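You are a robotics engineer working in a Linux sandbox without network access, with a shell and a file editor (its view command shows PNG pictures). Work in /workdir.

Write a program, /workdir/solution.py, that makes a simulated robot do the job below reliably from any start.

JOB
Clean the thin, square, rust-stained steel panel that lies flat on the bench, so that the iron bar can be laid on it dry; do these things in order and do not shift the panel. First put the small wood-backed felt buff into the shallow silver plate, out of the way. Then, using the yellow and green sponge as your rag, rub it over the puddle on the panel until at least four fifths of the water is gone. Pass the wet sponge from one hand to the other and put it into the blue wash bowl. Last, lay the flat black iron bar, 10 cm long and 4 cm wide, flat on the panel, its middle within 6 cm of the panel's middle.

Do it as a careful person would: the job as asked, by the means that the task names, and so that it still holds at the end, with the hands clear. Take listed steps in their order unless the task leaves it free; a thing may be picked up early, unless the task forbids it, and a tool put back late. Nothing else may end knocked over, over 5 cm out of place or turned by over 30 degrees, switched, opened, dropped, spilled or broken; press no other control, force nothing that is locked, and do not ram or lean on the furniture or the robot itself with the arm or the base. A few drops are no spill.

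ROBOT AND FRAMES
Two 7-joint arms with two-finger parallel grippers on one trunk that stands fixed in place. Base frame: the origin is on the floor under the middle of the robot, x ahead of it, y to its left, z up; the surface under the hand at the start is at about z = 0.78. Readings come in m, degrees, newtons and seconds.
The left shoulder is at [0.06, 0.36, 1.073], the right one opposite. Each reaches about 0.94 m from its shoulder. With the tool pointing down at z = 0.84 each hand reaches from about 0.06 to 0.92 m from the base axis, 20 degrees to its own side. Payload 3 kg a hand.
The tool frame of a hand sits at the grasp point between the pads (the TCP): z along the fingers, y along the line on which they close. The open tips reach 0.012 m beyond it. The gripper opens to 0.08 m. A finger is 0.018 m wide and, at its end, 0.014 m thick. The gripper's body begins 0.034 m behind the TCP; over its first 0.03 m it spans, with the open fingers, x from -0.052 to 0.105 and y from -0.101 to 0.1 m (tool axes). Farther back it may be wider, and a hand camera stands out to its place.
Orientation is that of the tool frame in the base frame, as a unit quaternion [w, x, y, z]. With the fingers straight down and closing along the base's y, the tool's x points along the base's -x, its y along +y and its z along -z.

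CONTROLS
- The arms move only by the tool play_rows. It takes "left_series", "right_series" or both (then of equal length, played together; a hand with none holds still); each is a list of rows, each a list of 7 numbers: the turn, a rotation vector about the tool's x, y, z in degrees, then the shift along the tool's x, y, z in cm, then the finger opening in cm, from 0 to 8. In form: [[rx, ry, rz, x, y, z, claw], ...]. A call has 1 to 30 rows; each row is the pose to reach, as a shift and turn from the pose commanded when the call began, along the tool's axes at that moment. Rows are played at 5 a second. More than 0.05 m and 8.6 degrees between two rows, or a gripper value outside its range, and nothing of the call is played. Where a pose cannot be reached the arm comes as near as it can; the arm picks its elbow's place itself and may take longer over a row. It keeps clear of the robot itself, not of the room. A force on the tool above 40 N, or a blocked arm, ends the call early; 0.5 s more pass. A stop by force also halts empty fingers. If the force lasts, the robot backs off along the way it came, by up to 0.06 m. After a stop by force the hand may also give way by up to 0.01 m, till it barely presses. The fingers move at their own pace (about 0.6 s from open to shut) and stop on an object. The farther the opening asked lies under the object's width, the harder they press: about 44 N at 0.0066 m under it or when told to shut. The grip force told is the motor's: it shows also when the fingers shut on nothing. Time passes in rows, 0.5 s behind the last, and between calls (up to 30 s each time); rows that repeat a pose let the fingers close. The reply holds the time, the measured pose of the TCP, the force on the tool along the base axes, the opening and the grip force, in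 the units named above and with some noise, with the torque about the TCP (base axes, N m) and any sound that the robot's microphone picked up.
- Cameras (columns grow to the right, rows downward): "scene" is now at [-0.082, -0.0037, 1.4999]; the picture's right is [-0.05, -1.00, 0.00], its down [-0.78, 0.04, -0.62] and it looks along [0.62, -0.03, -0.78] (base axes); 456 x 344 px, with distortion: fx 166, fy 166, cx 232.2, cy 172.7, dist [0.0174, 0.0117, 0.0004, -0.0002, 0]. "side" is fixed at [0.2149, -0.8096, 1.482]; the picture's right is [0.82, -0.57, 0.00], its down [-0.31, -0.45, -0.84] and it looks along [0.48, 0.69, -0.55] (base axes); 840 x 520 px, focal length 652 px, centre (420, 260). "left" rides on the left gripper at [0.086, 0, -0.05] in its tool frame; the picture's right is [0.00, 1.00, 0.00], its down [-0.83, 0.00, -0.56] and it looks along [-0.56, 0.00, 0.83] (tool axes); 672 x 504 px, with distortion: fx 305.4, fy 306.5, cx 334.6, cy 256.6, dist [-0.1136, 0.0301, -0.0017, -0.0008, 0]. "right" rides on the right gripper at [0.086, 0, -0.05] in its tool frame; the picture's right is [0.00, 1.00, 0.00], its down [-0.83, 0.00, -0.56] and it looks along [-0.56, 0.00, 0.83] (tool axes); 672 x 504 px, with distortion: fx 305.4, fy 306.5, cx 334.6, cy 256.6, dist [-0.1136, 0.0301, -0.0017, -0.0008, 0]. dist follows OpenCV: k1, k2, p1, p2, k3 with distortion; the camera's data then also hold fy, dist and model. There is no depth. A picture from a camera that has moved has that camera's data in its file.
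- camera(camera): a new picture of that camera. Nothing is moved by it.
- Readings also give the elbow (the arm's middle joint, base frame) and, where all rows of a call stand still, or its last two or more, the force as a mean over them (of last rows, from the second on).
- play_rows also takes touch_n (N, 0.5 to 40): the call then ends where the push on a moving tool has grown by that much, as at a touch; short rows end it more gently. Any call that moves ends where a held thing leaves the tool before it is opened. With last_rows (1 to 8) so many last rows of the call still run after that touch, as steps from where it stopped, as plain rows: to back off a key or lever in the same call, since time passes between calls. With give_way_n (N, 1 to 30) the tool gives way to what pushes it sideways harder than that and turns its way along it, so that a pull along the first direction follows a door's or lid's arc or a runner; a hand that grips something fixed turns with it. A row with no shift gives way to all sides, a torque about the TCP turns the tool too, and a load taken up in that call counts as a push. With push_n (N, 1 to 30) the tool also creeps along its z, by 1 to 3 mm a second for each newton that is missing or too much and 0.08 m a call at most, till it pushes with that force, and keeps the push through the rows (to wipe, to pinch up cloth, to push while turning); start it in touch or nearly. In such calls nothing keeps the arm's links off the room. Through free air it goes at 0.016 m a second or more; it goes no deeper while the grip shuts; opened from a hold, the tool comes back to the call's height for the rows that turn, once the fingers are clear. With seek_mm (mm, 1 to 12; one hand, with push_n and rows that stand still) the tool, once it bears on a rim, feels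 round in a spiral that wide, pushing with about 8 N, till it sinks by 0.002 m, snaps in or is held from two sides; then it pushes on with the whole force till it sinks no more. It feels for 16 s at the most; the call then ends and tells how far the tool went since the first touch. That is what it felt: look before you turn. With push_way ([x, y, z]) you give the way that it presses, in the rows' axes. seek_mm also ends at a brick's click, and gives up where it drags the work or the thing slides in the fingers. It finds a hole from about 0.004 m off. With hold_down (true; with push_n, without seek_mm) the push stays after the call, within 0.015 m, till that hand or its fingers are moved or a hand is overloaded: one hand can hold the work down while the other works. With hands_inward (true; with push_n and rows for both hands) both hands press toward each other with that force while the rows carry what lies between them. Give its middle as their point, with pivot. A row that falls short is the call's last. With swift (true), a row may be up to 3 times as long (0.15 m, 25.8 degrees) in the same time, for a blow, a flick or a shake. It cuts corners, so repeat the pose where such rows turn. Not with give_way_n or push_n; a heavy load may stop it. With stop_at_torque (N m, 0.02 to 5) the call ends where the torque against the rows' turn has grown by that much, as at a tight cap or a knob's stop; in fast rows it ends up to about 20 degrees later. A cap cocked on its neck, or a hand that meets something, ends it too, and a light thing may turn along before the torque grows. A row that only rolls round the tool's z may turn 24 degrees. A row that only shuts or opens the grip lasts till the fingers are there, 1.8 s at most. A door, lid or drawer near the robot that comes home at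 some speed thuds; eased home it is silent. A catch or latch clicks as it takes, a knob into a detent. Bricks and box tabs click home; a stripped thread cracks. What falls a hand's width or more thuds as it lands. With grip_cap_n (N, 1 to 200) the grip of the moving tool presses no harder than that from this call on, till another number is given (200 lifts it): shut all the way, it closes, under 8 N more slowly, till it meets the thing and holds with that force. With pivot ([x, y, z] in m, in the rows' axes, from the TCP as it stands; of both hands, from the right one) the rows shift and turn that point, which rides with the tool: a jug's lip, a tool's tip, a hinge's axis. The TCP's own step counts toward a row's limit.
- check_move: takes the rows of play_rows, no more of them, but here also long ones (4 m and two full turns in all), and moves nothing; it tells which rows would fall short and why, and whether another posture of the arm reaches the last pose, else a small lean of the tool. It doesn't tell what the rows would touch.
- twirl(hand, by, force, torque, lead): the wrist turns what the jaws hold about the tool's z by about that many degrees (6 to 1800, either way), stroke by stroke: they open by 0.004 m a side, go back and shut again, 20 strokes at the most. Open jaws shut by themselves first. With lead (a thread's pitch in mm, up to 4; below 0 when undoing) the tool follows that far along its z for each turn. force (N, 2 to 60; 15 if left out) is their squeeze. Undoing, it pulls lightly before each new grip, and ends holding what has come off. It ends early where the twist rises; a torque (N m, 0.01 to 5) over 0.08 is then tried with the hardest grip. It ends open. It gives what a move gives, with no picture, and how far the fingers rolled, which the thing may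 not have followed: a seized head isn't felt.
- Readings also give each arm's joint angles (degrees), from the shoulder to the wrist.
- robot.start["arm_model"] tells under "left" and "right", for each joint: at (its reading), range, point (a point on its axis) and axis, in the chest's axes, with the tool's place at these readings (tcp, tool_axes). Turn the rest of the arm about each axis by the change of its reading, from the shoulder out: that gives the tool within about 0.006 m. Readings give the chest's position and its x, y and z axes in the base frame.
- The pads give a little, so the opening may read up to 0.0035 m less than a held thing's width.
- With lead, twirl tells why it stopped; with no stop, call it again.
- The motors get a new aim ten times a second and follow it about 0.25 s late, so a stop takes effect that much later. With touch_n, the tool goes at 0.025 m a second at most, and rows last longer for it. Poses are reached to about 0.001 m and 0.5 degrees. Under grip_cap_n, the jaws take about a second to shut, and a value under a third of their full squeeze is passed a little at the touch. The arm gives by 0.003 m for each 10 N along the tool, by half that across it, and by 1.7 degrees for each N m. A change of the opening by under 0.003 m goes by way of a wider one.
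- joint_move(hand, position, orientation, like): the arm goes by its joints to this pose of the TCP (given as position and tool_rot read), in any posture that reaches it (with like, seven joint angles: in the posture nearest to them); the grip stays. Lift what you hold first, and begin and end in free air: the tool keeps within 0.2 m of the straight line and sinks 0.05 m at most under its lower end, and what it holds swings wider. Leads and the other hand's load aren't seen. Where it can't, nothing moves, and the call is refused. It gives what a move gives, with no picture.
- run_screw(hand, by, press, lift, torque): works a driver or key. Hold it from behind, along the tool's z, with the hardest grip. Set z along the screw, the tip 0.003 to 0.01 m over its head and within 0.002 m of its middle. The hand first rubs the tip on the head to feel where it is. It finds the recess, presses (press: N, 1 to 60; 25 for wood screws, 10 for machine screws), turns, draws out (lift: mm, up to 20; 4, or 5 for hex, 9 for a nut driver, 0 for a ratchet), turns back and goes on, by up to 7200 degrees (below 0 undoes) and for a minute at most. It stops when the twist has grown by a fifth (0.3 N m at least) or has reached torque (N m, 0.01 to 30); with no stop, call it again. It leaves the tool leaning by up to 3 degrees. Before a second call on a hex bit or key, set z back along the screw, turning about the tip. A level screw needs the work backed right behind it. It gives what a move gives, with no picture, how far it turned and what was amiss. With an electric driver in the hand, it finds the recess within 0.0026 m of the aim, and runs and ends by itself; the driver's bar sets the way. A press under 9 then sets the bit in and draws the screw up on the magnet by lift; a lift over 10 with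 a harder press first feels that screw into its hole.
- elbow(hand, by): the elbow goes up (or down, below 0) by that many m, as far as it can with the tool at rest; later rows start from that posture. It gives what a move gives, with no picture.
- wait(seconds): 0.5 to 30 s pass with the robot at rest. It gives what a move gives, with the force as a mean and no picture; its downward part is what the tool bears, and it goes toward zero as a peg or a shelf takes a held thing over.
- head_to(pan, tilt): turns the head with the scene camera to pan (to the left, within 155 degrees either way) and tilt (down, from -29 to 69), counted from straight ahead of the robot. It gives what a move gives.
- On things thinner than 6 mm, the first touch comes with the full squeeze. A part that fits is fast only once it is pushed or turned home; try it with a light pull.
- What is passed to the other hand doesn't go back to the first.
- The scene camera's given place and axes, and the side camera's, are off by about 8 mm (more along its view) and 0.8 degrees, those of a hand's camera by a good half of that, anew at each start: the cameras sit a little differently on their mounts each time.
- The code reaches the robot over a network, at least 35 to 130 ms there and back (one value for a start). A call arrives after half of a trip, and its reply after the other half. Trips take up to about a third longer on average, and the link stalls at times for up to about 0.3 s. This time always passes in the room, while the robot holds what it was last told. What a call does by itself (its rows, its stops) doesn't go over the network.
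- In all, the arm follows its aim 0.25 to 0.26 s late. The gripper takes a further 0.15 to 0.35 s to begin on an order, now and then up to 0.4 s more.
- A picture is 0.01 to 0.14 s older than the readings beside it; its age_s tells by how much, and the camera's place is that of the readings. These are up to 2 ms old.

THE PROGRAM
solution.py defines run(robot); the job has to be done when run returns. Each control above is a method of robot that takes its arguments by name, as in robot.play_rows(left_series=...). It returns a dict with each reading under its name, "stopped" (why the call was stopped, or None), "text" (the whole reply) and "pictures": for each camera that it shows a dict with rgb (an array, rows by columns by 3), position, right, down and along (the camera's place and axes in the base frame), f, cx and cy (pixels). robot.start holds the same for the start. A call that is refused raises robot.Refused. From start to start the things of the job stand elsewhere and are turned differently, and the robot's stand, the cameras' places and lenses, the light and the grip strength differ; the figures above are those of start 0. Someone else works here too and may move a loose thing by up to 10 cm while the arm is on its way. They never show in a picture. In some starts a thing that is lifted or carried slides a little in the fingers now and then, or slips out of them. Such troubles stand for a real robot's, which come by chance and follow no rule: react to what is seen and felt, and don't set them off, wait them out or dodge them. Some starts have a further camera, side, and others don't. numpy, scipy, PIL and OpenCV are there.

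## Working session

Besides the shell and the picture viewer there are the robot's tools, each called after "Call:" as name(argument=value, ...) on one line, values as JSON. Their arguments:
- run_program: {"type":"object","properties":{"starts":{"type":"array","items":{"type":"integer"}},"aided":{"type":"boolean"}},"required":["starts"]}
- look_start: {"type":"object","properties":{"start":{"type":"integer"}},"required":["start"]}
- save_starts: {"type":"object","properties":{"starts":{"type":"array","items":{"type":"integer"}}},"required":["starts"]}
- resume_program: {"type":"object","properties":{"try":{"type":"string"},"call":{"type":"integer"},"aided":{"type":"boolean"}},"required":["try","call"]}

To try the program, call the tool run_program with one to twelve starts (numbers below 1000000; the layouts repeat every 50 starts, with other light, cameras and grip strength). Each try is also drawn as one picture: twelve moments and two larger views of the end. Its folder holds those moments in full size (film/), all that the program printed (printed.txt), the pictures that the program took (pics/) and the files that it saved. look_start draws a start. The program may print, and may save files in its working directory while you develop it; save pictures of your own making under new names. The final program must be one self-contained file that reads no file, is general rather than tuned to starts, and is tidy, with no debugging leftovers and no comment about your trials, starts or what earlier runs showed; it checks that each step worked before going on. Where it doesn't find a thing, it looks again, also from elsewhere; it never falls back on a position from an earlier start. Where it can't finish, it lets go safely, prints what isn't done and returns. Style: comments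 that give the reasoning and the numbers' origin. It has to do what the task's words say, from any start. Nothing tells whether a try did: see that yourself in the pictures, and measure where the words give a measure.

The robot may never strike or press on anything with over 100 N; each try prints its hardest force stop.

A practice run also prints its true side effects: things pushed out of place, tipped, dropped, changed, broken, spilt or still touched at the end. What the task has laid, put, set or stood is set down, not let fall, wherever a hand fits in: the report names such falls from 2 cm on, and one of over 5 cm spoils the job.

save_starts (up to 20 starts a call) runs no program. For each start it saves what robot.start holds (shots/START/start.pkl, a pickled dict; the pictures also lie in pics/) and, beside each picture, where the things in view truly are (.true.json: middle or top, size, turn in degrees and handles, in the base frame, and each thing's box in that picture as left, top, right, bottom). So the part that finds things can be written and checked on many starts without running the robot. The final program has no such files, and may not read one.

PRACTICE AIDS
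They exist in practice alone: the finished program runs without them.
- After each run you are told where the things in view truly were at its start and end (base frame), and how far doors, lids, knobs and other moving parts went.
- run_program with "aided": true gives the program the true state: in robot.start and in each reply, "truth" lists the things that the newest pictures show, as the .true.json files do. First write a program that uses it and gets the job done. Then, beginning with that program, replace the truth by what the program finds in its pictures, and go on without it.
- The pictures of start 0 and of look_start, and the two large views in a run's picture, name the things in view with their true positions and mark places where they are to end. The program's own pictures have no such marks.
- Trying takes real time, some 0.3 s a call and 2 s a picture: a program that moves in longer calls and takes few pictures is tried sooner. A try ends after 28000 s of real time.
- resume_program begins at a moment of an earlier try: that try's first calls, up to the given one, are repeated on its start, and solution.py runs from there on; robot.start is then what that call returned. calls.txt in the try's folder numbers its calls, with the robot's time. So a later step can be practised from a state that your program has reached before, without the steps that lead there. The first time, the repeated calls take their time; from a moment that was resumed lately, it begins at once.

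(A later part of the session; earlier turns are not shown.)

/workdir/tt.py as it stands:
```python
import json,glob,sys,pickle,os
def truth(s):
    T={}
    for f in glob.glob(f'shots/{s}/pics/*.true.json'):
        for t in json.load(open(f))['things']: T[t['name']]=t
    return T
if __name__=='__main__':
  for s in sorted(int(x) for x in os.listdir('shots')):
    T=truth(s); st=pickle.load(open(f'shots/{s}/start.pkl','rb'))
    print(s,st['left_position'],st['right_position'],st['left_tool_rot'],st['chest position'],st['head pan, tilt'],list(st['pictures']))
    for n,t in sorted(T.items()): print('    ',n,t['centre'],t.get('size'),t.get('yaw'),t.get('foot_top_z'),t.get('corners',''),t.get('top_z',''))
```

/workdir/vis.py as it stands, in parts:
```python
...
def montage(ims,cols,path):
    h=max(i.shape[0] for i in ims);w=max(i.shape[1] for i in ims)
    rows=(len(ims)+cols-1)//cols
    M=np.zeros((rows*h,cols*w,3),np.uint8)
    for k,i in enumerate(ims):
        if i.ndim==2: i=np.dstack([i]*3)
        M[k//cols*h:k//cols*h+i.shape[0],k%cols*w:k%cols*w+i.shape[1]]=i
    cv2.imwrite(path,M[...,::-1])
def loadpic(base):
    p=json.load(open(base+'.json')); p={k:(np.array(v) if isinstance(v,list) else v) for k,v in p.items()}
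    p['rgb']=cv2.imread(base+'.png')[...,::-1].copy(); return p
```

```bash
cd /workdir; ls runs/002_start0 runs/002_start0/*/; cut -c1-420 runs/002_start0/printed.txt; cat runs/002_start0/calls.txt | head -20
```

```text
runs/002_start0:
calls.txt
film
film.png
pics
printed.txt
solution.py

runs/002_start0/film/:
00_0s.png
01_6s.png
02_6s.png
03_12s.png
04_19s.png
05_19s.png
06_24s.png
07_24s.png
08_30s.png
09_36s.png
10_36s.png
11_36s.png

runs/002_start0/pics/:
000_left.json
000_left.png
000_right.json
000_right.png
000_scene.json
000_scene.png
000_side.json
000_side.png
002_left.json
002_left.png
012_left.json
012_left.png
013_side.json
013_side.png
015_left.json
015_left.png
019_right.json
019_right.png
036_side.json
036_side.png
037_left.json
037_left.png
040_right.json
040_right.png
041_left.json
041_left.png
[{'name': 'felt buff', 'centre': [0.7, -0.07, 0.798], 'size': [0.052, 0.034, 0.034], 'yaw': -90.0, 'tilt': 0, 'foot_top_z': [0.781, 0.815]}, {'name': 'silver offering plate', 'centre': [0.737, 0.405, 0.788], 'size': [0.16, 0.16, 0.016], 'yaw': -19.0, 'tilt': 0, 'foot_top_z': [0.78, 0.796]}, {'name': 'sponge', 'centre': [0.541, 0.413, 0.796], 'corners': [[0.591, 0.394, 0.797], [0.54, 0.467, 0.809], [0.491, 0.432, 0.78
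2.3 left [0.5412, 0.4113, 0.9153] F [0.2, -0.1, 0.7] w 0.08 0.1 [3.1, 3.7, -9.2, 140.1, 1.4, 36.1, -62.2] None []
1.107074499130249
time: 2.3
left_position: [0.5412, 0.4113, 0.9153]
left_tool_rot: [0.002, 0.463, 0.887, -0.001]
left_force: [0.2, -0.1, 0.7]
left_ft_torque: [0.03, 0.01, 0.0]
left_grip_width: 0.08
left_grip_force: 0.1
left_joint angles: [3.1, 3.7, -9.2, 140.1, 1.4, 36.1, -62.2]
left_elbow: [0.162, 0.3703, 1.3843]
right_position: [0.5759, -0.2037, 1.1863]
right_tool_rot: [0.0, 0.0, 1.0, 0.0]
right_force: [0.2, 0.4, 0.9]
right_ft_torque: [0.03, -0.02, -0.01]
right_grip_width: 0.08
right_grip_force: 0.1
right_joint angles: [11.5, -4.4, 5.2, 106.6, 0.4, 77.7, 16.6]
right_elbow: [0.1151, -0.3397, 1.3935]
left joints allow a turn about the tool's z of: [140.0, -180.0]
chest position: [0.0, -0.0, 1.0728]
chest axes: [[1.0, 0.0, 0.0001], [0.0, 1.0, 0.0001], [-0.0001, -0.0001, 1.0]]
head pan, tilt: [-2.6, 51.5]
dict_keys(['stopped', 'text', 'time', 'left_position', 'left_tool_rot', 'left_force', 'left_ft_torque', 'left_grip_width', 'left_grip_force', 'left_joint angles', 'left_elbow', 'right_position', 'right_tool_rot', 'right_force', 'right_ft_torque', 'right_grip_width', 'right_grip_force', 'right_joint angles', 'right_elbow', "left joints allow a turn about the tool's z of", 'chest position', 'chest axes', 'head pan, til
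0.9932441711425781
taken dict_keys(['stopped', 'text', 'taken', 'truth', 'pictures'])
{'stopped': None, 'text': "left hand would fall short: row 2 (row 2: the arm would meet the robot's body; short by 0.04 m and 0.0 degrees; no clear posture reaches the last pose from here)", 'left hand would fall short': "row 2 (row 2: the arm would meet the robot's body; short by 0.04 m and 0.0 degrees; no clear posture reaches the last pose from here)", 'truth': [{'name': 'felt buff', 'centre': [0.7, -0.07, 0.798],
4.3 left [0.5414, 0.4147, 0.8019] F [-0.6, -0.4, -0.4] w 0.08 0.1 [1.3, 20.4, -6.8, 139.4, 6.0, 20.6, -65.5] None []
5.7 left [0.5413, 0.4147, 0.8018] F [0.1, -0.5, 0.3] w 0.0609 2.3 [1.3, 20.4, -6.7, 139.4, 6.0, 20.6, -65.5] None []
8.0 left [0.5413, 0.4147, 0.8022] F [0.3, -0.1, 0.3] w 0.0463 5.9 [1.3, 20.4, -6.8, 139.4, 6.0, 20.6, -65.5] None []
9.2 left [0.5413, 0.4147, 0.8023] F [-0.2, -0.3, 0.1] w 0.0485 5.1 [1.3, 20.3, -6.8, 139.4, 5.9, 20.7, -65.5] stopped in row 2 (left hand): the held thing left the tool; the commanded pose is now the measured one []
10.6 left [0.5414, 0.4147, 0.8028] F [-0.1, -0.1, 0.4] w 0.0451 6.2 [1.3, 20.3, -6.8, 139.4, 5.9, 20.7, -65.5] stopped in row 2 (left hand): the held thing left the tool; the commanded pose is now the measured one []
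12.0 left [0.5414, 0.4147, 0.8029] F [0.1, 0.3, 0.8] w 0.0407 7.1 [1.3, 20.3, -6.8, 139.4, 5.9, 20.7, -65.5] None []
13.4 left [0.5409, 0.4133, 0.8606] F [-0.9, -0.1, 0.2] w 0.0407 7.0 [2.5, 11.2, -8.4, 140.6, 2.8, 28.5, -63.1] None []
{'name': 'sponge', 'centre': [0.541, 0.412, 0.855], 'corners': [[0.591, 0.394, 0.842], [0.542, 0.465, 0.842], [0.491, 0.429, 0.842], [0.54, 0.359, 0.842]], 'top_z': 0.871}
16.4 left [0.6153, 0.018, 0.8601] F [0.3, -0.3, -0.9] w 0.0407 6.8 [36.1, 33.2, -4.9, 104.1, 3.9, 42.5, 28.9] None []
18.6 right [0.5499, -0.1982, 1.0003] F [-0.2, -0.3, 0.0] w 0.08 0.2 [13.7, -0.4, 4.6, 130.1, 0.0, 50.4, -41.9] None []
20.4 left [0.6218, 0.0204, 0.816] F [-0.8, 0.7, 0.2] w 0.0407 6.4 [36.7, 38.8, -6.0, 102.1, 5.9, 39.4, 27.5] None []
21.5 left [0.6221, 0.0203, 0.8164] F [0.1, 0.0, 0.2] w 0.0407 7.3 [36.6, 38.9, -5.9, 101.7, 6.1, 40.1, 27.3] None []
22.3 left [0.62, 0.0207, 0.8069] F [0.3, -0.2, -0.7] w 0.0407 6.8 [36.7, 39.6, -5.9, 102.3, 6.0, 38.4, 27.5] None []
23.4 left [0.6201, 0.0207, 0.8072] F [0.7, -1.1, 0.1] w 0.0407 7.2 [36.7, 39.6, -5.9, 102.3, 6.0, 38.4, 27.5] None []
24.2 left [0.6199, 0.0196, 0.8052] F [0.5, -0.7, -0.8] w 0.0407 7.3 [36.8, 39.9, -5.8, 102.1, 6.0, 38.3, 27.6] None []
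25.3 left [0.6199, 0.0197, 0.8052] F [0.3, -0.5, 0.5] w 0.0407 6.8 [36.8, 39.9, -5.8, 102.1, 6.0, 38.3, 27.6] None []
26.1 left [0.6201, 0.0197, 0.8036] F [-0.4, -0.3, 0.7] w 0.0407 6.9 [36.7, 40.1, -5.8, 102.0, 6.0, 38.1, 27.6] None []
27.2 left [0.62, 0.0198, 0.8033] F [-0.3, -0.2, 0.6] w 0.0407 7.3 [36.7, 40.1, -5.8, 102.1, 6.0, 38.1, 27.6] None []
28.0 left [0.6204, 0.0194, 0.8021] F [-0.4, 0.6, 2.5] w 0.0407 7.4 [36.7, 40.3, -5.8, 101.9, 6.0, 38.0, 27.6] None []
29.1 left [0.6204, 0.0194, 0.8021] F [-0.2, 0.6, 3.6] w 0.0407 7.1 [36.7, 40.3, -5.8, 101.9, 6.0, 38.0, 27.6] None []
29.9 left [0.6205, 0.0197, 0.8009] F [-0.3, -0.8, 6.2] w 0.0407 7.1 [36.6, 40.4, -5.7, 102.0, 6.1, 37.7, 27.5] None []
31.1 left [0.6205, 0.0198, 0.8008] F [-0.7, -0.6, 5.1] w 0.0407 7.6 [36.6, 40.4, -5.7, 102.0, 6.1, 37.7, 27.4] None []
31.9 left [0.6208, 0.0197, 0.7993] F [0.2, -0.5, 8.8] w 0.0408 8.4 [36.7, 40.7, -5.8, 101.6, 5.9, 38.1, 27.6] None []
33.0 left [0.6208, 0.0197, 0.7993] F [-1.2, -0.3, 8.7] w 0.0408 8.8 [36.7, 40.7, -5.8, 101.6, 5.9, 38.1, 27.6] None []
[{'name': 'felt buff', 'centre': [0.7, -0.07, 0.798], 'size': [0.052, 0.034, 0.034], 'yaw': -90.0, 'tilt': 0, 'foot_top_z': [0.781, 0.815]}, {'name': 'silver offering plate', 'centre': [0.737, 0.405, 0.788], 'size': [0.16, 0.16, 0.016], 'yaw': -19.0, 'tilt': 0, 'foot_top_z': [0.78, 0.796]}, {'name': 'sponge', 'centre': [0.622, 0.02, 0.797], 'corners': [[0.665, -0.011, 0.785], [0.666, 0.05, 0.785], [0.578, 0.05, 0.785
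35.9 left [0.549, 0.1016, 0.9455] F [-0.1, -0.5, -0.1] w 0.0406 6.5 [36.2, 10.5, -8.4, 125.2, 1.9, 44.6, 26.6] None []
[{'name': 'felt buff', 'centre': [0.7, -0.07, 0.798], 'size': [0.052, 0.034, 0.034], 'yaw': -90.0, 'tilt': 0, 'foot_top_z': [0.781, 0.815]}, {'name': 'silver offering plate', 'centre': [0.737, 0.405, 0.788], 'size': [0.16, 0.16, 0.016], 'yaw': -19.0, 'tilt': 0, 'foot_top_z': [0.78, 0.796]}, {'name': 'sponge', 'centre': [0.55, 0.101, 0.939], 'corners': [[0.593, 0.07, 0.926], [0.594, 0.132, 0.927], [0.508, 0.133, 0.925
time: 35.9
left_position: [0.549, 0.1016, 0.9455]
left_tool_rot: [0.0, 0.0, 1.0, 0.003]
left_force: [-0.1, -0.5, -0.1]
left_ft_torque: [-0.01, -0.02, -0.02]
left_grip_width: 0.0406
left_grip_force: 6.5
left_joint angles: [36.2, 10.5, -8.4, 125.2, 1.9, 44.6, 26.6]
left_elbow: [0.1764, 0.2911, 1.3662]
right_position: [0.5498, -0.1979, 1.0001]
right_tool_rot: [-0.001, -0.499, 0.866, 0.0]
right_force: [-0.4, 0.4, -0.7]
right_ft_torque: [0.02, 0.02, 0.01]
right_grip_width: 0.08
right_grip_force: 0.0
right_joint angles: [13.7, -0.4, 4.6, 130.1, 0.1, 50.4, -41.6]
right_elbow: [0.1374, -0.3355, 1.3912]
left joints allow a turn about the tool's z of: [240.0, -90.0]
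chest position: [0.0, 0.0002, 1.0728]
chest axes: [[1.0, 0.0001, 0.0001], [-0.0001, 1.0, 0.0], [-0.0001, 0.0, 1.0]]
head pan, tilt: [-2.6, 51.5]
1 2.3 s play_rows
2 2.4 s camera
3 2.5 s check_move
4 4.3 s play_rows
5 5.7 s play_rows
6 8.0 s play_rows
7 9.2 s play_rows
8 10.6 s play_rows
9 12.0 s play_rows
10 12.1 s camera
11 12.2 s camera
12 13.4 s play_rows
13 13.5 s camera
14 16.4 s play_rows
15 18.6 s play_rows
16 18.7 s camera
17 20.4 s play_rows
18 21.5 s wait
19 22.3 s play_rows
20 23.4 s wait
```

View /workdir/runs/002_start0/film.png

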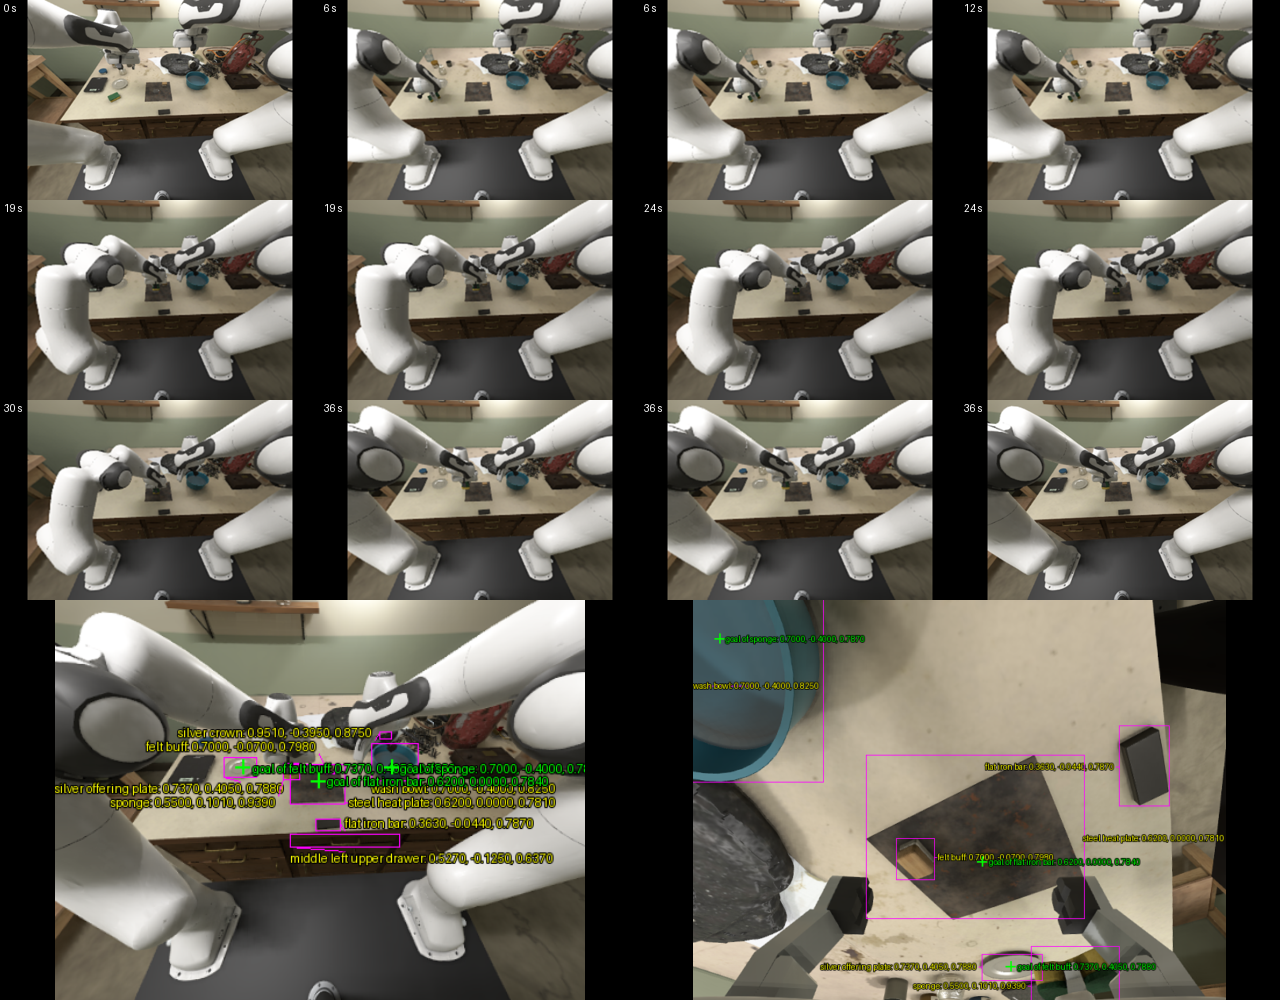

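```bash
cd /workdir; python3 -c "
from vis import *
d='runs/002_start0/pics/'
montage([loadpic(d+n)['rgb'] for n in ('002_left','012_left','015_left','019_right','037_left','040_right')],3,'/tmp/a.png')
montage([cv2.resize(loadpic(d+n)['rgb'][y:y+260,x:x+400],None,fx=2,fy=2,interpolation=cv2.INTER_CUBIC) for n,x,y in (('013_side',60,20),('036_side',150,130))],2,'/tmp/b.png')
"
```

```text
(no output)
```

View /tmp/a.png

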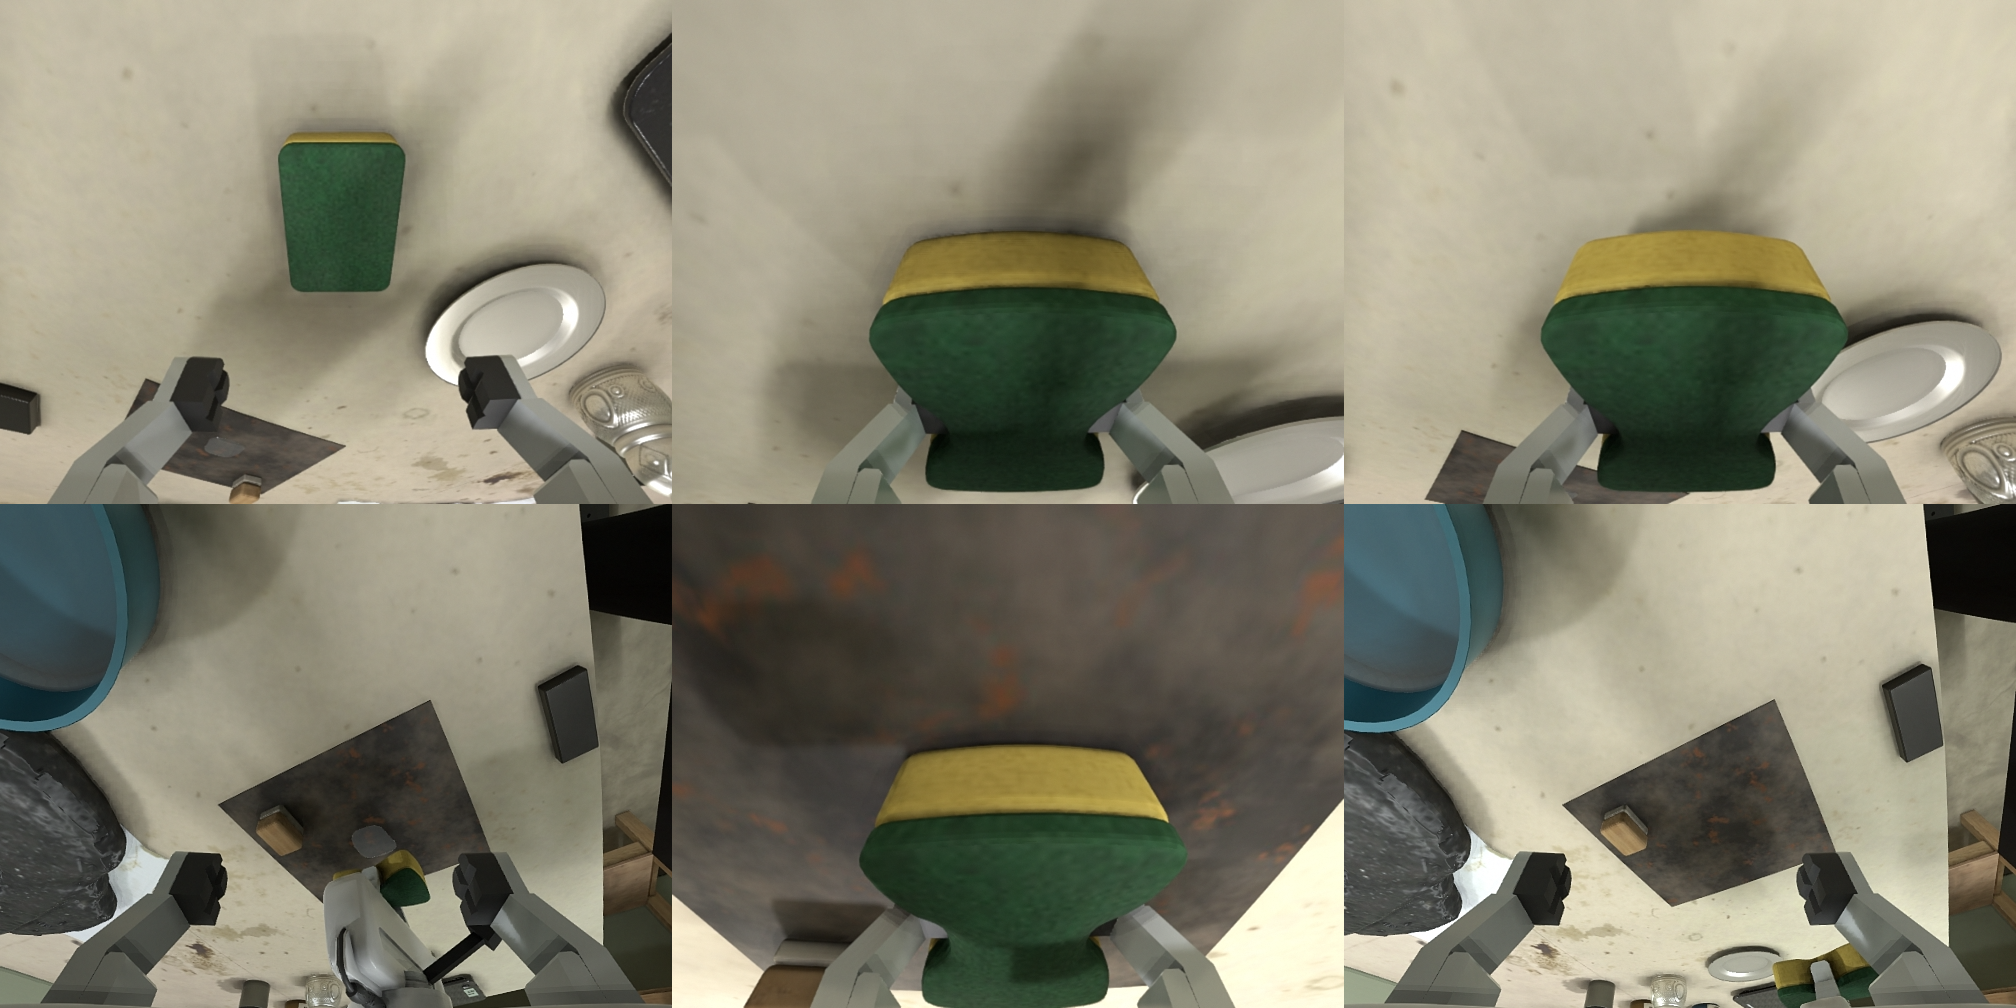

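View /tmp/b.png

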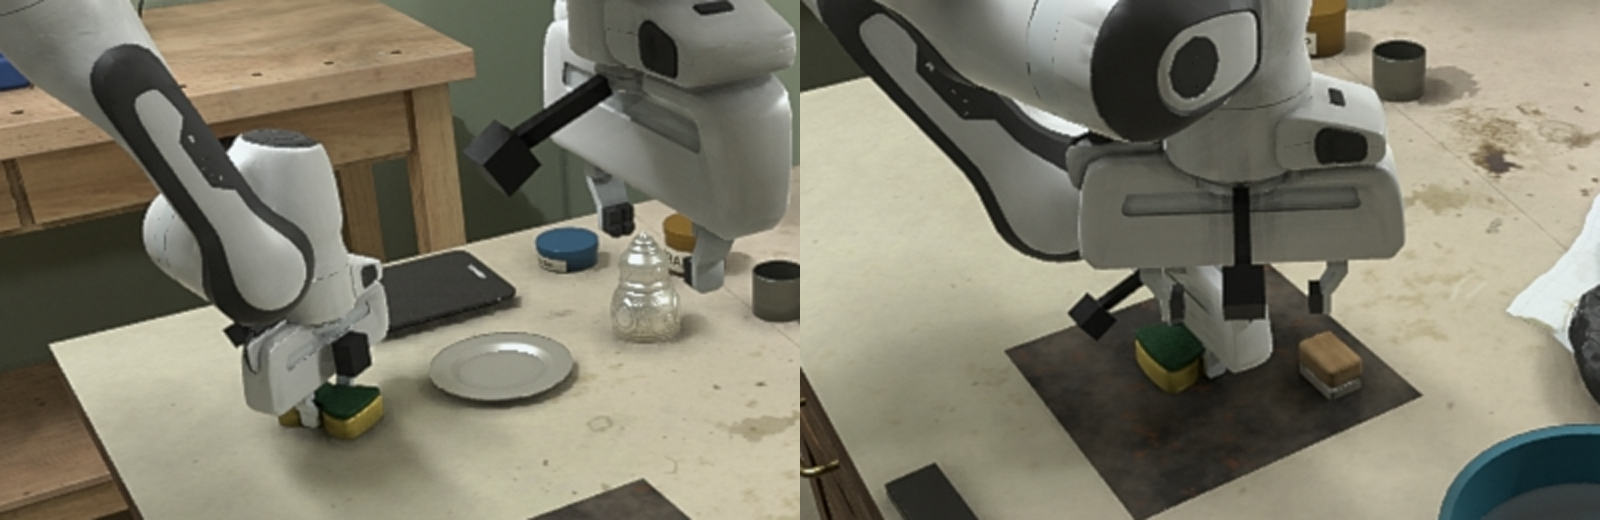

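```bash
cd /workdir; cat > lib1.py <<'E'
import numpy as np, cv2, time
from scipy.spatial.transform import Rotation as Rot
def rot(ax,deg): return Rot.from_euler(ax,deg,degrees=True).as_matrix()
DOWN=np.diag([-1.,1,-1])
def down(yaw,lean=0): return rot('z',yaw)@DOWN@rot('y',-lean)
def split(R,h):
    z=R[:,2]; ax=np.cross([0,0,-1.],z); n=np.linalg.norm(ax)
    sw=ax/n*np.arctan2(n,-z[2]) if n>1e-9 else np.zeros(3)
    M=Rot.from_rotvec(-sw).as_matrix()@R@DOWN
    y=np.degrees(np.arctan2(M[1,0],M[0,0])); lo=-240 if h=='left' else -120
    return sw,(y-lo)%360+lo
def join(sw,y): return Rot.from_rotvec(sw).as_matrix()@down(y)
class B:
    def __init__(s,robot):
        s.r=robot; s.last=robot.start; s.claw={h:8. for h in('left','right')}
        s.cmd={h:s.pose(h) for h in s.claw}
    def pose(s,h):
        q=s.last[h+'_tool_rot']
        return np.array(s.last[h+'_position']),Rot.from_quat([*q[1:],q[0]]).as_matrix()
    def path(s,h,way,step=.04,turn=7.5):
        p,R=s.cmd[h]; out=[]
        for q,S in way:
            q=np.array(q,float); S=R if S is None else S
            (s0,y0),(s1,y1)=split(R,h),split(S,h)
            ang=np.hypot(np.degrees(np.linalg.norm(s1-s0)),y1-y0)*1.15
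            n=max(1,int(np.ceil(max(np.linalg.norm(q-p)/step,ang/turn))))
            for i in range(1,n+1):
                u=i/n; out.append((p+(q-p)*u,join(s0+(s1-s0)*u,y0+(y1-y0)*u)))
            p,R=q,S
        return out
    def rel(s,h,P):
        p0,R0=s.cmd[h]
        return [[*map(float,Rot.from_matrix(R0.T@R).as_rotvec(degrees=True)),*map(float,100*R0.T@(p-p0)),s.claw[h]] for p,R in P]
    def go(s,h,way,step=.04,turn=7.5,hold=2,**k):
        P=s.path(h,way,step,turn); P+=[P[-1]]*hold
        while P:
            s.last=s.r.play_rows(**{h+'_series':s.rel(h,P[:24])},**k); s.cmd[h]=P[:24][-1]; P=P[24:]
            e=np.linalg.norm(s.cmd[h][0]-s.pose(h)[0])
            if s.last['stopped'] or k.get('push_n'): s.cmd[h]=s.pose(h)
            if s.last['stopped']: break
        s.show(h,e); return s.last
    def grip(s,h,w,n=1,**k):
        s.claw[h]=w
        s.last=s.r.play_rows(**{h+'_series':[[0,0,0,0,0,0,w]]*n},**k); s.show(h); return s.last
    def show(s,h,e=0):
        L=s.last
        print(L['time'],h,L[h+'_position'],'e%.1f'%(e*1000),'F',L[h+'_force'],'w',L[h+'_grip_width'],L[h+'_grip_force'],[round(a) for a in L[h+'_joint angles']],L['stopped'],[(k,v) for k,v in L.items() if not k.startswith(('left','right','chest','head')) and k not in('text','time','truth','pictures','stopped')])
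    def pic(s,c):
        s.last2=s.r.camera(camera=c); return s.last2['pictures'][c]
    def T(s,n,rep=None):
        for t in (rep or s.r.start)['truth']:
            if t['name']==n: return t
E
cat > e2.py <<'E'
def run(robot):
    b=B(robot)
    sp=b.T('sponge'); c=np.array(sp['centre']); C=np.array(sp['corners'])
    e1=C[1]-C[0]; e2=C[2]-C[1]; L=e1 if np.linalg.norm(e1[:2])>np.linalg.norm(e2[:2]) else e2
    yaw=(np.degrees(np.arctan2(L[1],L[0]))+90)%180-90
    R=down(yaw); g=c-R[:,0]*.008; g[2]=.802
    b.go('right',[([.38,-.27,1.2],down(0))]); b.pic('right')
    b.go('left',[([.38,.27,1.2],down(0))]); b.pic('left')
    b.go('left',[(g+[0,0,.12],R),(g,R)])
    b.grip('left',4.2)
    b.go('left',[(g+[0,0,.05],R)],step=.02)
    R=down(0); P=np.array(b.T('steel heat plate')['centre'])+[0,.02,0]
    b.go('left',[([P[0],P[1],.85],R),([P[0],P[1],.812],R)])
    b.go('left',[([P[0],P[1],.79],R)],step=.002,touch_n=2)
    p=b.cmd['left'][0]
    r=b.go('left',[(p+d,R) for d in ([0,.03,0],[0,-.03,0],[0,.03,0],[0,0,0])],step=.012,push_n=3); print(r['text'][-600:])
    b.go('left',[(p+[0,0,.15],R)],step=.02); b.pic('left'); print(b.T('steel heat plate',b.last2))
    H=np.array([.45,.03,.94])
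    RL=rot('x',-77.5)@down(90); print(RL.round(2))
    th=25
    Rrel=rot('y',th)@np.diag([1,-1,-1.]); print(Rrel.round(2))
    RR=RL@Rrel; G=H+RL@np.array([.008+.029,0,.0065+.008]); print(RR.round(2))
    print(robot.check_move(left_series=b.rel('left',b.path('left',[(H,RL)],.2,30)))['text'])
    b.go('left',[(H,RL)]); b.pic('left')
    print(robot.check_move(right_series=b.rel('right',b.path('right',[(G-RR[:,2]*.1,RR),(G,RR)],.2,30)))['text'])
    b.go('right',[(G-RR[:,2]*.1,RR)]); b.pic('right'); b.pic('side'); print(b.T('sponge',b.last2))
    b.go('right',[(G,RR)],step=.015); b.pic('right')
    b.grip('right',4.2); b.pic('side'); b.pic('scene')
    b.grip('left',8); b.pic('right')
    b.go('left',[(H-RL[:,2]*.1,RL)],step=.02); b.pic('left'); print(b.T('sponge',b.last2))
    b.go('left',[([.38,.35,1.15],down(0))])
    W=np.array(b.T('wash bowl')['centre']); R=down(0); q=np.array([W[0]-.025,W[1],1.0])
    b.go('right',[(q,R)]); b.pic('right');print(b.T('sponge',b.last2))
    q[2]=.86; b.go('right',[(q,R)])
    q[2]=.839; b.go('right',[(q,R)],step=.002,touch_n=2); b.pic('right');b.pic('side');print(b.T('sponge',b.last2))
    b.grip('right',8)
    q[2]=1.0; b.go('right',[(q,R)],step=.02); b.pic('right'); print(b.T('sponge',b.last2))
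E
cat lib1.py e2.py > solution.py
```

```text
(no output)
```

Call:
run_program(starts=[0], aided=true)

```text
start 0: the program ran to its end; ended at 60 s after 38 calls; force stops 0; side effects: none; picture: runs/003_start0/film.png
truly, at the start (base frame, m): felt buff middle [0.7, -0.07, 0.798], turned -90.0 degrees; silver offering plate middle [0.737, 0.405, 0.788], turned -19.0 degrees; sponge middle [0.541, 0.413, 0.796]; wash bowl middle [0.7, -0.4, 0.825], turned -179.0 degrees; flat iron bar middle [0.363, -0.044, 0.787], turned -177.0 degrees; steel heat plate middle [0.62, 0.0, 0.781], turned -90.0 degrees
truly, at the end (base frame, m): felt buff middle [0.7, -0.07, 0.798], turned -90.0 degrees; silver offering plate middle [0.737, 0.405, 0.788], turned -19.0 degrees; sponge middle [0.701, -0.403, 0.812]; wash bowl middle [0.7, -0.4, 0.825], turned -179.0 degrees; flat iron bar middle [0.363, -0.044, 0.787], turned -177.0 degrees; steel heat plate middle [0.62, 0.0, 0.781], turned -90.0 degrees; silver crown middle [0.951, -0.395, 0.875], turned -87.0 degrees; doming punch middle [0.85, -0.517, 0.785], turned -69.0 degrees; stub punch middle [0.871, -0.541, 0.79], turned 111.0 degrees; round punch middle [0.837, -0.579, 0.782], turned -99.0 degrees; round punch middle [0.846, -0.581, 0.784], turned -97.0 degrees; liner punch middle [0.856, -0.577, 0.783], turned -96.0 degrees; green plastic cap middle [0.822, -0.615, 0.785], turned -111.0 degrees; tracing punch middle [0.966, -0.315, 0.851], turned -67.0 degrees; round punch middle [0.92, -0.489, 0.782], turned 130.0 degrees; round punch middle [0.892, -0.58, 0.783], turned -38.0 degrees
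truly, parts that move: far left upper drawer slides from 0 (shut) to 340 (open) mm: 0 at the start, 0 to 0 on the way, 0 at the end; scale tare button slides from 0 (shut) to 2 (open) mm: -0 at the start, -0 to -0 on the way, -0 at the end; far left lower drawer slides from 0 (shut) to 340 (open) mm: 0 at the start, 0 to 0 on the way, 0 at the end; middle left upper drawer slides from 0 (shut) to 340 (open) mm: 0 at the start, 0 to 0 on the way, 0 at the end; middle left lower drawer slides from 0 (shut) to 340 (open) mm: 0 at the start, 0 to 0 on the way, 0 at the end
': -90.0, 'tilt': 0, 'foot_top_z': [0.78, 0.781]}
[[-0.   -1.    0.  ]
 [-0.22  0.   -0.98]
 [ 0.98 -0.   -0.22]]
[[ 0.91  0.   -0.42]
 [ 0.   -1.    0.  ]
 [-0.42  0.   -0.91]]
[[-0.    1.    0.  ]
 [ 0.22 -0.    0.98]
 [ 0.98  0.   -0.22]]
every row is in reach
27.7 left [0.4515, 0.0275, 0.9405] e3.0 F [-0.7, 0.7, 0.2] w 0.0434 6.3 [27, 10, -4, 143, 105, 70, 27] None []
every row is in reach
32.7 right [0.4507, -0.092, 0.9956] e2.5 F [0.2, -0.8, 0.9] w 0.08 0.1 [22, -1, -8, 149, 94, 72, 33] None []
{'name': 'sponge', 'centre': [0.452, 0.019, 0.944], 'corners': [[0.484, -0.002, 0.983], [0.48, 0.042, 0.915], [0.421, 0.041, 0.906], [0.422, -0.003, 0.985]], 'top_z': 0.994}
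35.4 right [0.4502, 0.0047, 0.9738] e3.2 F [-0.4, 0.7, 1.0] w 0.08 0.1 [28, 7, -1, 142, 107, 65, 30] None []
36.9 right [0.4503, 0.0045, 0.9739] e0.0 F [0.9, -0.7, 0.1] w 0.0429 4.9 [28, 7, -1, 142, 107, 65, 31] None []
38.3 left [0.4516, 0.0276, 0.9403] e0.0 F [-0.5, 0.5, -0.3] w 0.0799 0.1 [27, 10, -4, 143, 105, 70, 27] None []
40.6 left [0.4506, 0.1262, 0.9609] e1.7 F [-0.1, 0.6, -1.3] w 0.0799 0.1 [19, 4, -11, 149, 91, 76, 29] None []
{'name': 'sponge', 'centre': [0.449, 0.023, 0.942], 'corners': [[0.471, -0.002, 0.982], [0.481, 0.045, 0.911], [0.416, 0.044, 0.913], [0.422, 0.005, 0.948]], 'top_z': 0.992}
45.6 left [0.381, 0.348, 1.1509] e2.4 F [0.0, 0.8, -0.4] w 0.0799 0.0 [7, -44, -4, 146, -3, 78, 5] None []
50.4 right [0.6739, -0.4016, 1.0001] e1.9 F [-0.4, 0.0, 0.2] w 0.0431 4.9 [13, 16, -18, 109, 6, 56, -8] None []
{'name': 'sponge', 'centre': [0.701, -0.402, 0.974], 'corners': [[0.747, -0.432, 0.966], [0.746, -0.372, 0.964], [0.655, -0.377, 0.985], [0.656, -0.427, 0.987]], 'top_z': 1.01}
52.3 right [0.6737, -0.4024, 0.8611] e2.9 F [0.5, 0.5, -0.1] w 0.0431 4.6 [12, 29, -17, 113, 12, 40, -12] None []
55.5 right [0.6751, -0.403, 0.8394] e3.0 F [-0.1, -0.3, 0.6] w 0.0431 4.7 [12, 32, -16, 112, 13, 38, -12] None []
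{'name': 'sponge', 'centre': [0.703, -0.403, 0.816], 'corners': [[0.749, -0.433, 0.812], [0.749, -0.373, 0.811], [0.656, -0.378, 0.824], [0.657, -0.428, 0.826]], 'top_z': 0.849}
56.9 right [0.6751, -0.4029, 0.8395] e0.0 F [0.8, 0.7, 0.1] w 0.08 0.0 [12, 32, -16, 112, 13, 38, -12] None []
59.7 right [0.6742, -0.4016, 1.0017] e2.5 F [-0.3, -0.1, -0.3] w 0.08 0.0 [14, 16, -19, 109, 6, 56, -8] None []
{'name': 'sponge', 'centre': [0.701, -0.403, 0.812], 'corners': [[0.746, -0.433, 0.825], [0.746, -0.373, 0.825], [0.657, -0.373, 0.825], [0.656, -0.433, 0.799]], 'top_z': 0.828}
```

```bash
cd /workdir; head -24 runs/003_start0/printed.txt | cut -c1-300; ls runs/003_start0/pics/*.png | xargs -n1 basename | tr '\n' ' '; cat > mont.py <<'E'
import sys,glob
from vis import *
d=sys.argv[1]; sc=float(sys.argv[2]); pats=sys.argv[3:] or ['*']
fs=sorted({f for p in pats for f in glob.glob(f'{d}/pics/{p}.png') if '/000_' not in f})
ims=[]
for f in fs:
    im=cv2.imread(f)[...,::-1]; im=cv2.resize(im,(int(672*sc),int(672*sc*im.shape[0]/im.shape[1])),interpolation=cv2.INTER_AREA).copy()
    cv2.putText(im,f.split('/')[-1][:-4],(3,14),0,.5,(255,0,0),1); ims.append(im)
montage(ims,int(2020/(672*sc)),'/tmp/a.png')
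E
python3 mont.py runs/003_start0 .75
```

```text
2.3 right [0.38, -0.2727, 1.2001] e2.7 F [0.0, 0.8, 0.4] w 0.08 0.1 [11, -41, 3, 137, 2, 84, 13] None []
4.4 left [0.3815, 0.2701, 1.1989] e1.9 F [-0.6, -0.3, -0.6] w 0.08 0.1 [11, -41, 4, 137, 2, 84, 13] None []
7.9 left [0.5443, 0.4078, 0.8019] e1.9 F [0.8, 0.5, -0.1] w 0.08 0.0 [10, 21, -13, 139, 13, 21, -70] None []
9.2 left [0.5443, 0.4078, 0.8024] e0.0 F [1.3, -0.2, 1.3] w 0.0435 6.6 [10, 21, -13, 139, 13, 21, -70] None []
10.8 left [0.5448, 0.4069, 0.8513] e1.1 F [-0.4, -0.1, -0.3] w 0.0434 6.4 [12, 14, -16, 140, 8, 27, -66] None []
13.9 left [0.6195, 0.0195, 0.8106] e1.6 F [0.4, -0.8, 0.2] w 0.0434 6.1 [45, 40, -15, 102, 15, 39, 22] None []
15.8 left [0.6194, 0.02, 0.8042] e14.2 F [-0.1, 0.6, 0.8] w 0.0436 6.6 [45, 41, -15, 102, 15, 39, 22] stopped in row 6 (left hand): the force on the tool changed by as much as was asked; the commanded pose now lies on the row's line, as far along as the tool got [('stopped in row 6 (left hand)', "th
20.0 left [0.6197, 0.0217, 0.8018] e3.0 F [0.9, 0.9, 2.4] w 0.0436 6.6 [44, 41, -14, 102, 14, 39, 22] None []
13.9, 102.1, 14.4, 38.6, 22.1]
left_elbow: [0.2648, 0.1871, 1.2567]
right_position: [0.3799, -0.2728, 1.2002]
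right_tool_rot: [0.0, 0.0, 1.0, 0.0]
right_force: [-1.3, -0.4, 0.5]
right_mean force: [-0.02, 0.18, 0.05]
right_ft_torque: [-0.02, -0.01, -0.01]
right_grip_width: 0.08
right_grip_force: 0.1
right_joint angles: [11.2, -41.4, 2.9, 137.3, 1.9, 84.1, 13.2]
right_elbow: [-0.0845, -0.3865, 1.3647]
left joints allow a turn about the tool's z of: [270.0, -120.0]
chest position: [0.0001, 0.0001, 1.0728]
chest axes: [[1.0, 0.0, 0.0], [0.0, 1.0, 0.0], [0.0, 0.0, 1.0]]
head pan, tilt: [-2.6, 51.5]
22.6 left [0.6198, 0.0199, 0.9534] e0.9 F [0.3, -1.0, -0.5] w 0.0434 6.1 [46, 26, -16, 101, 9, 54, 26] None []
000_left.png 000_right.png 000_scene.png 000_side.png 002_right.png 004_left.png 015_left.png 019_left.png 022_right.png 024_side.png 026_right.png 028_side.png 029_scene.png 031_right.png 033_left.png 037_right.png 041_right.png 042_side.png 046_right.png 
```

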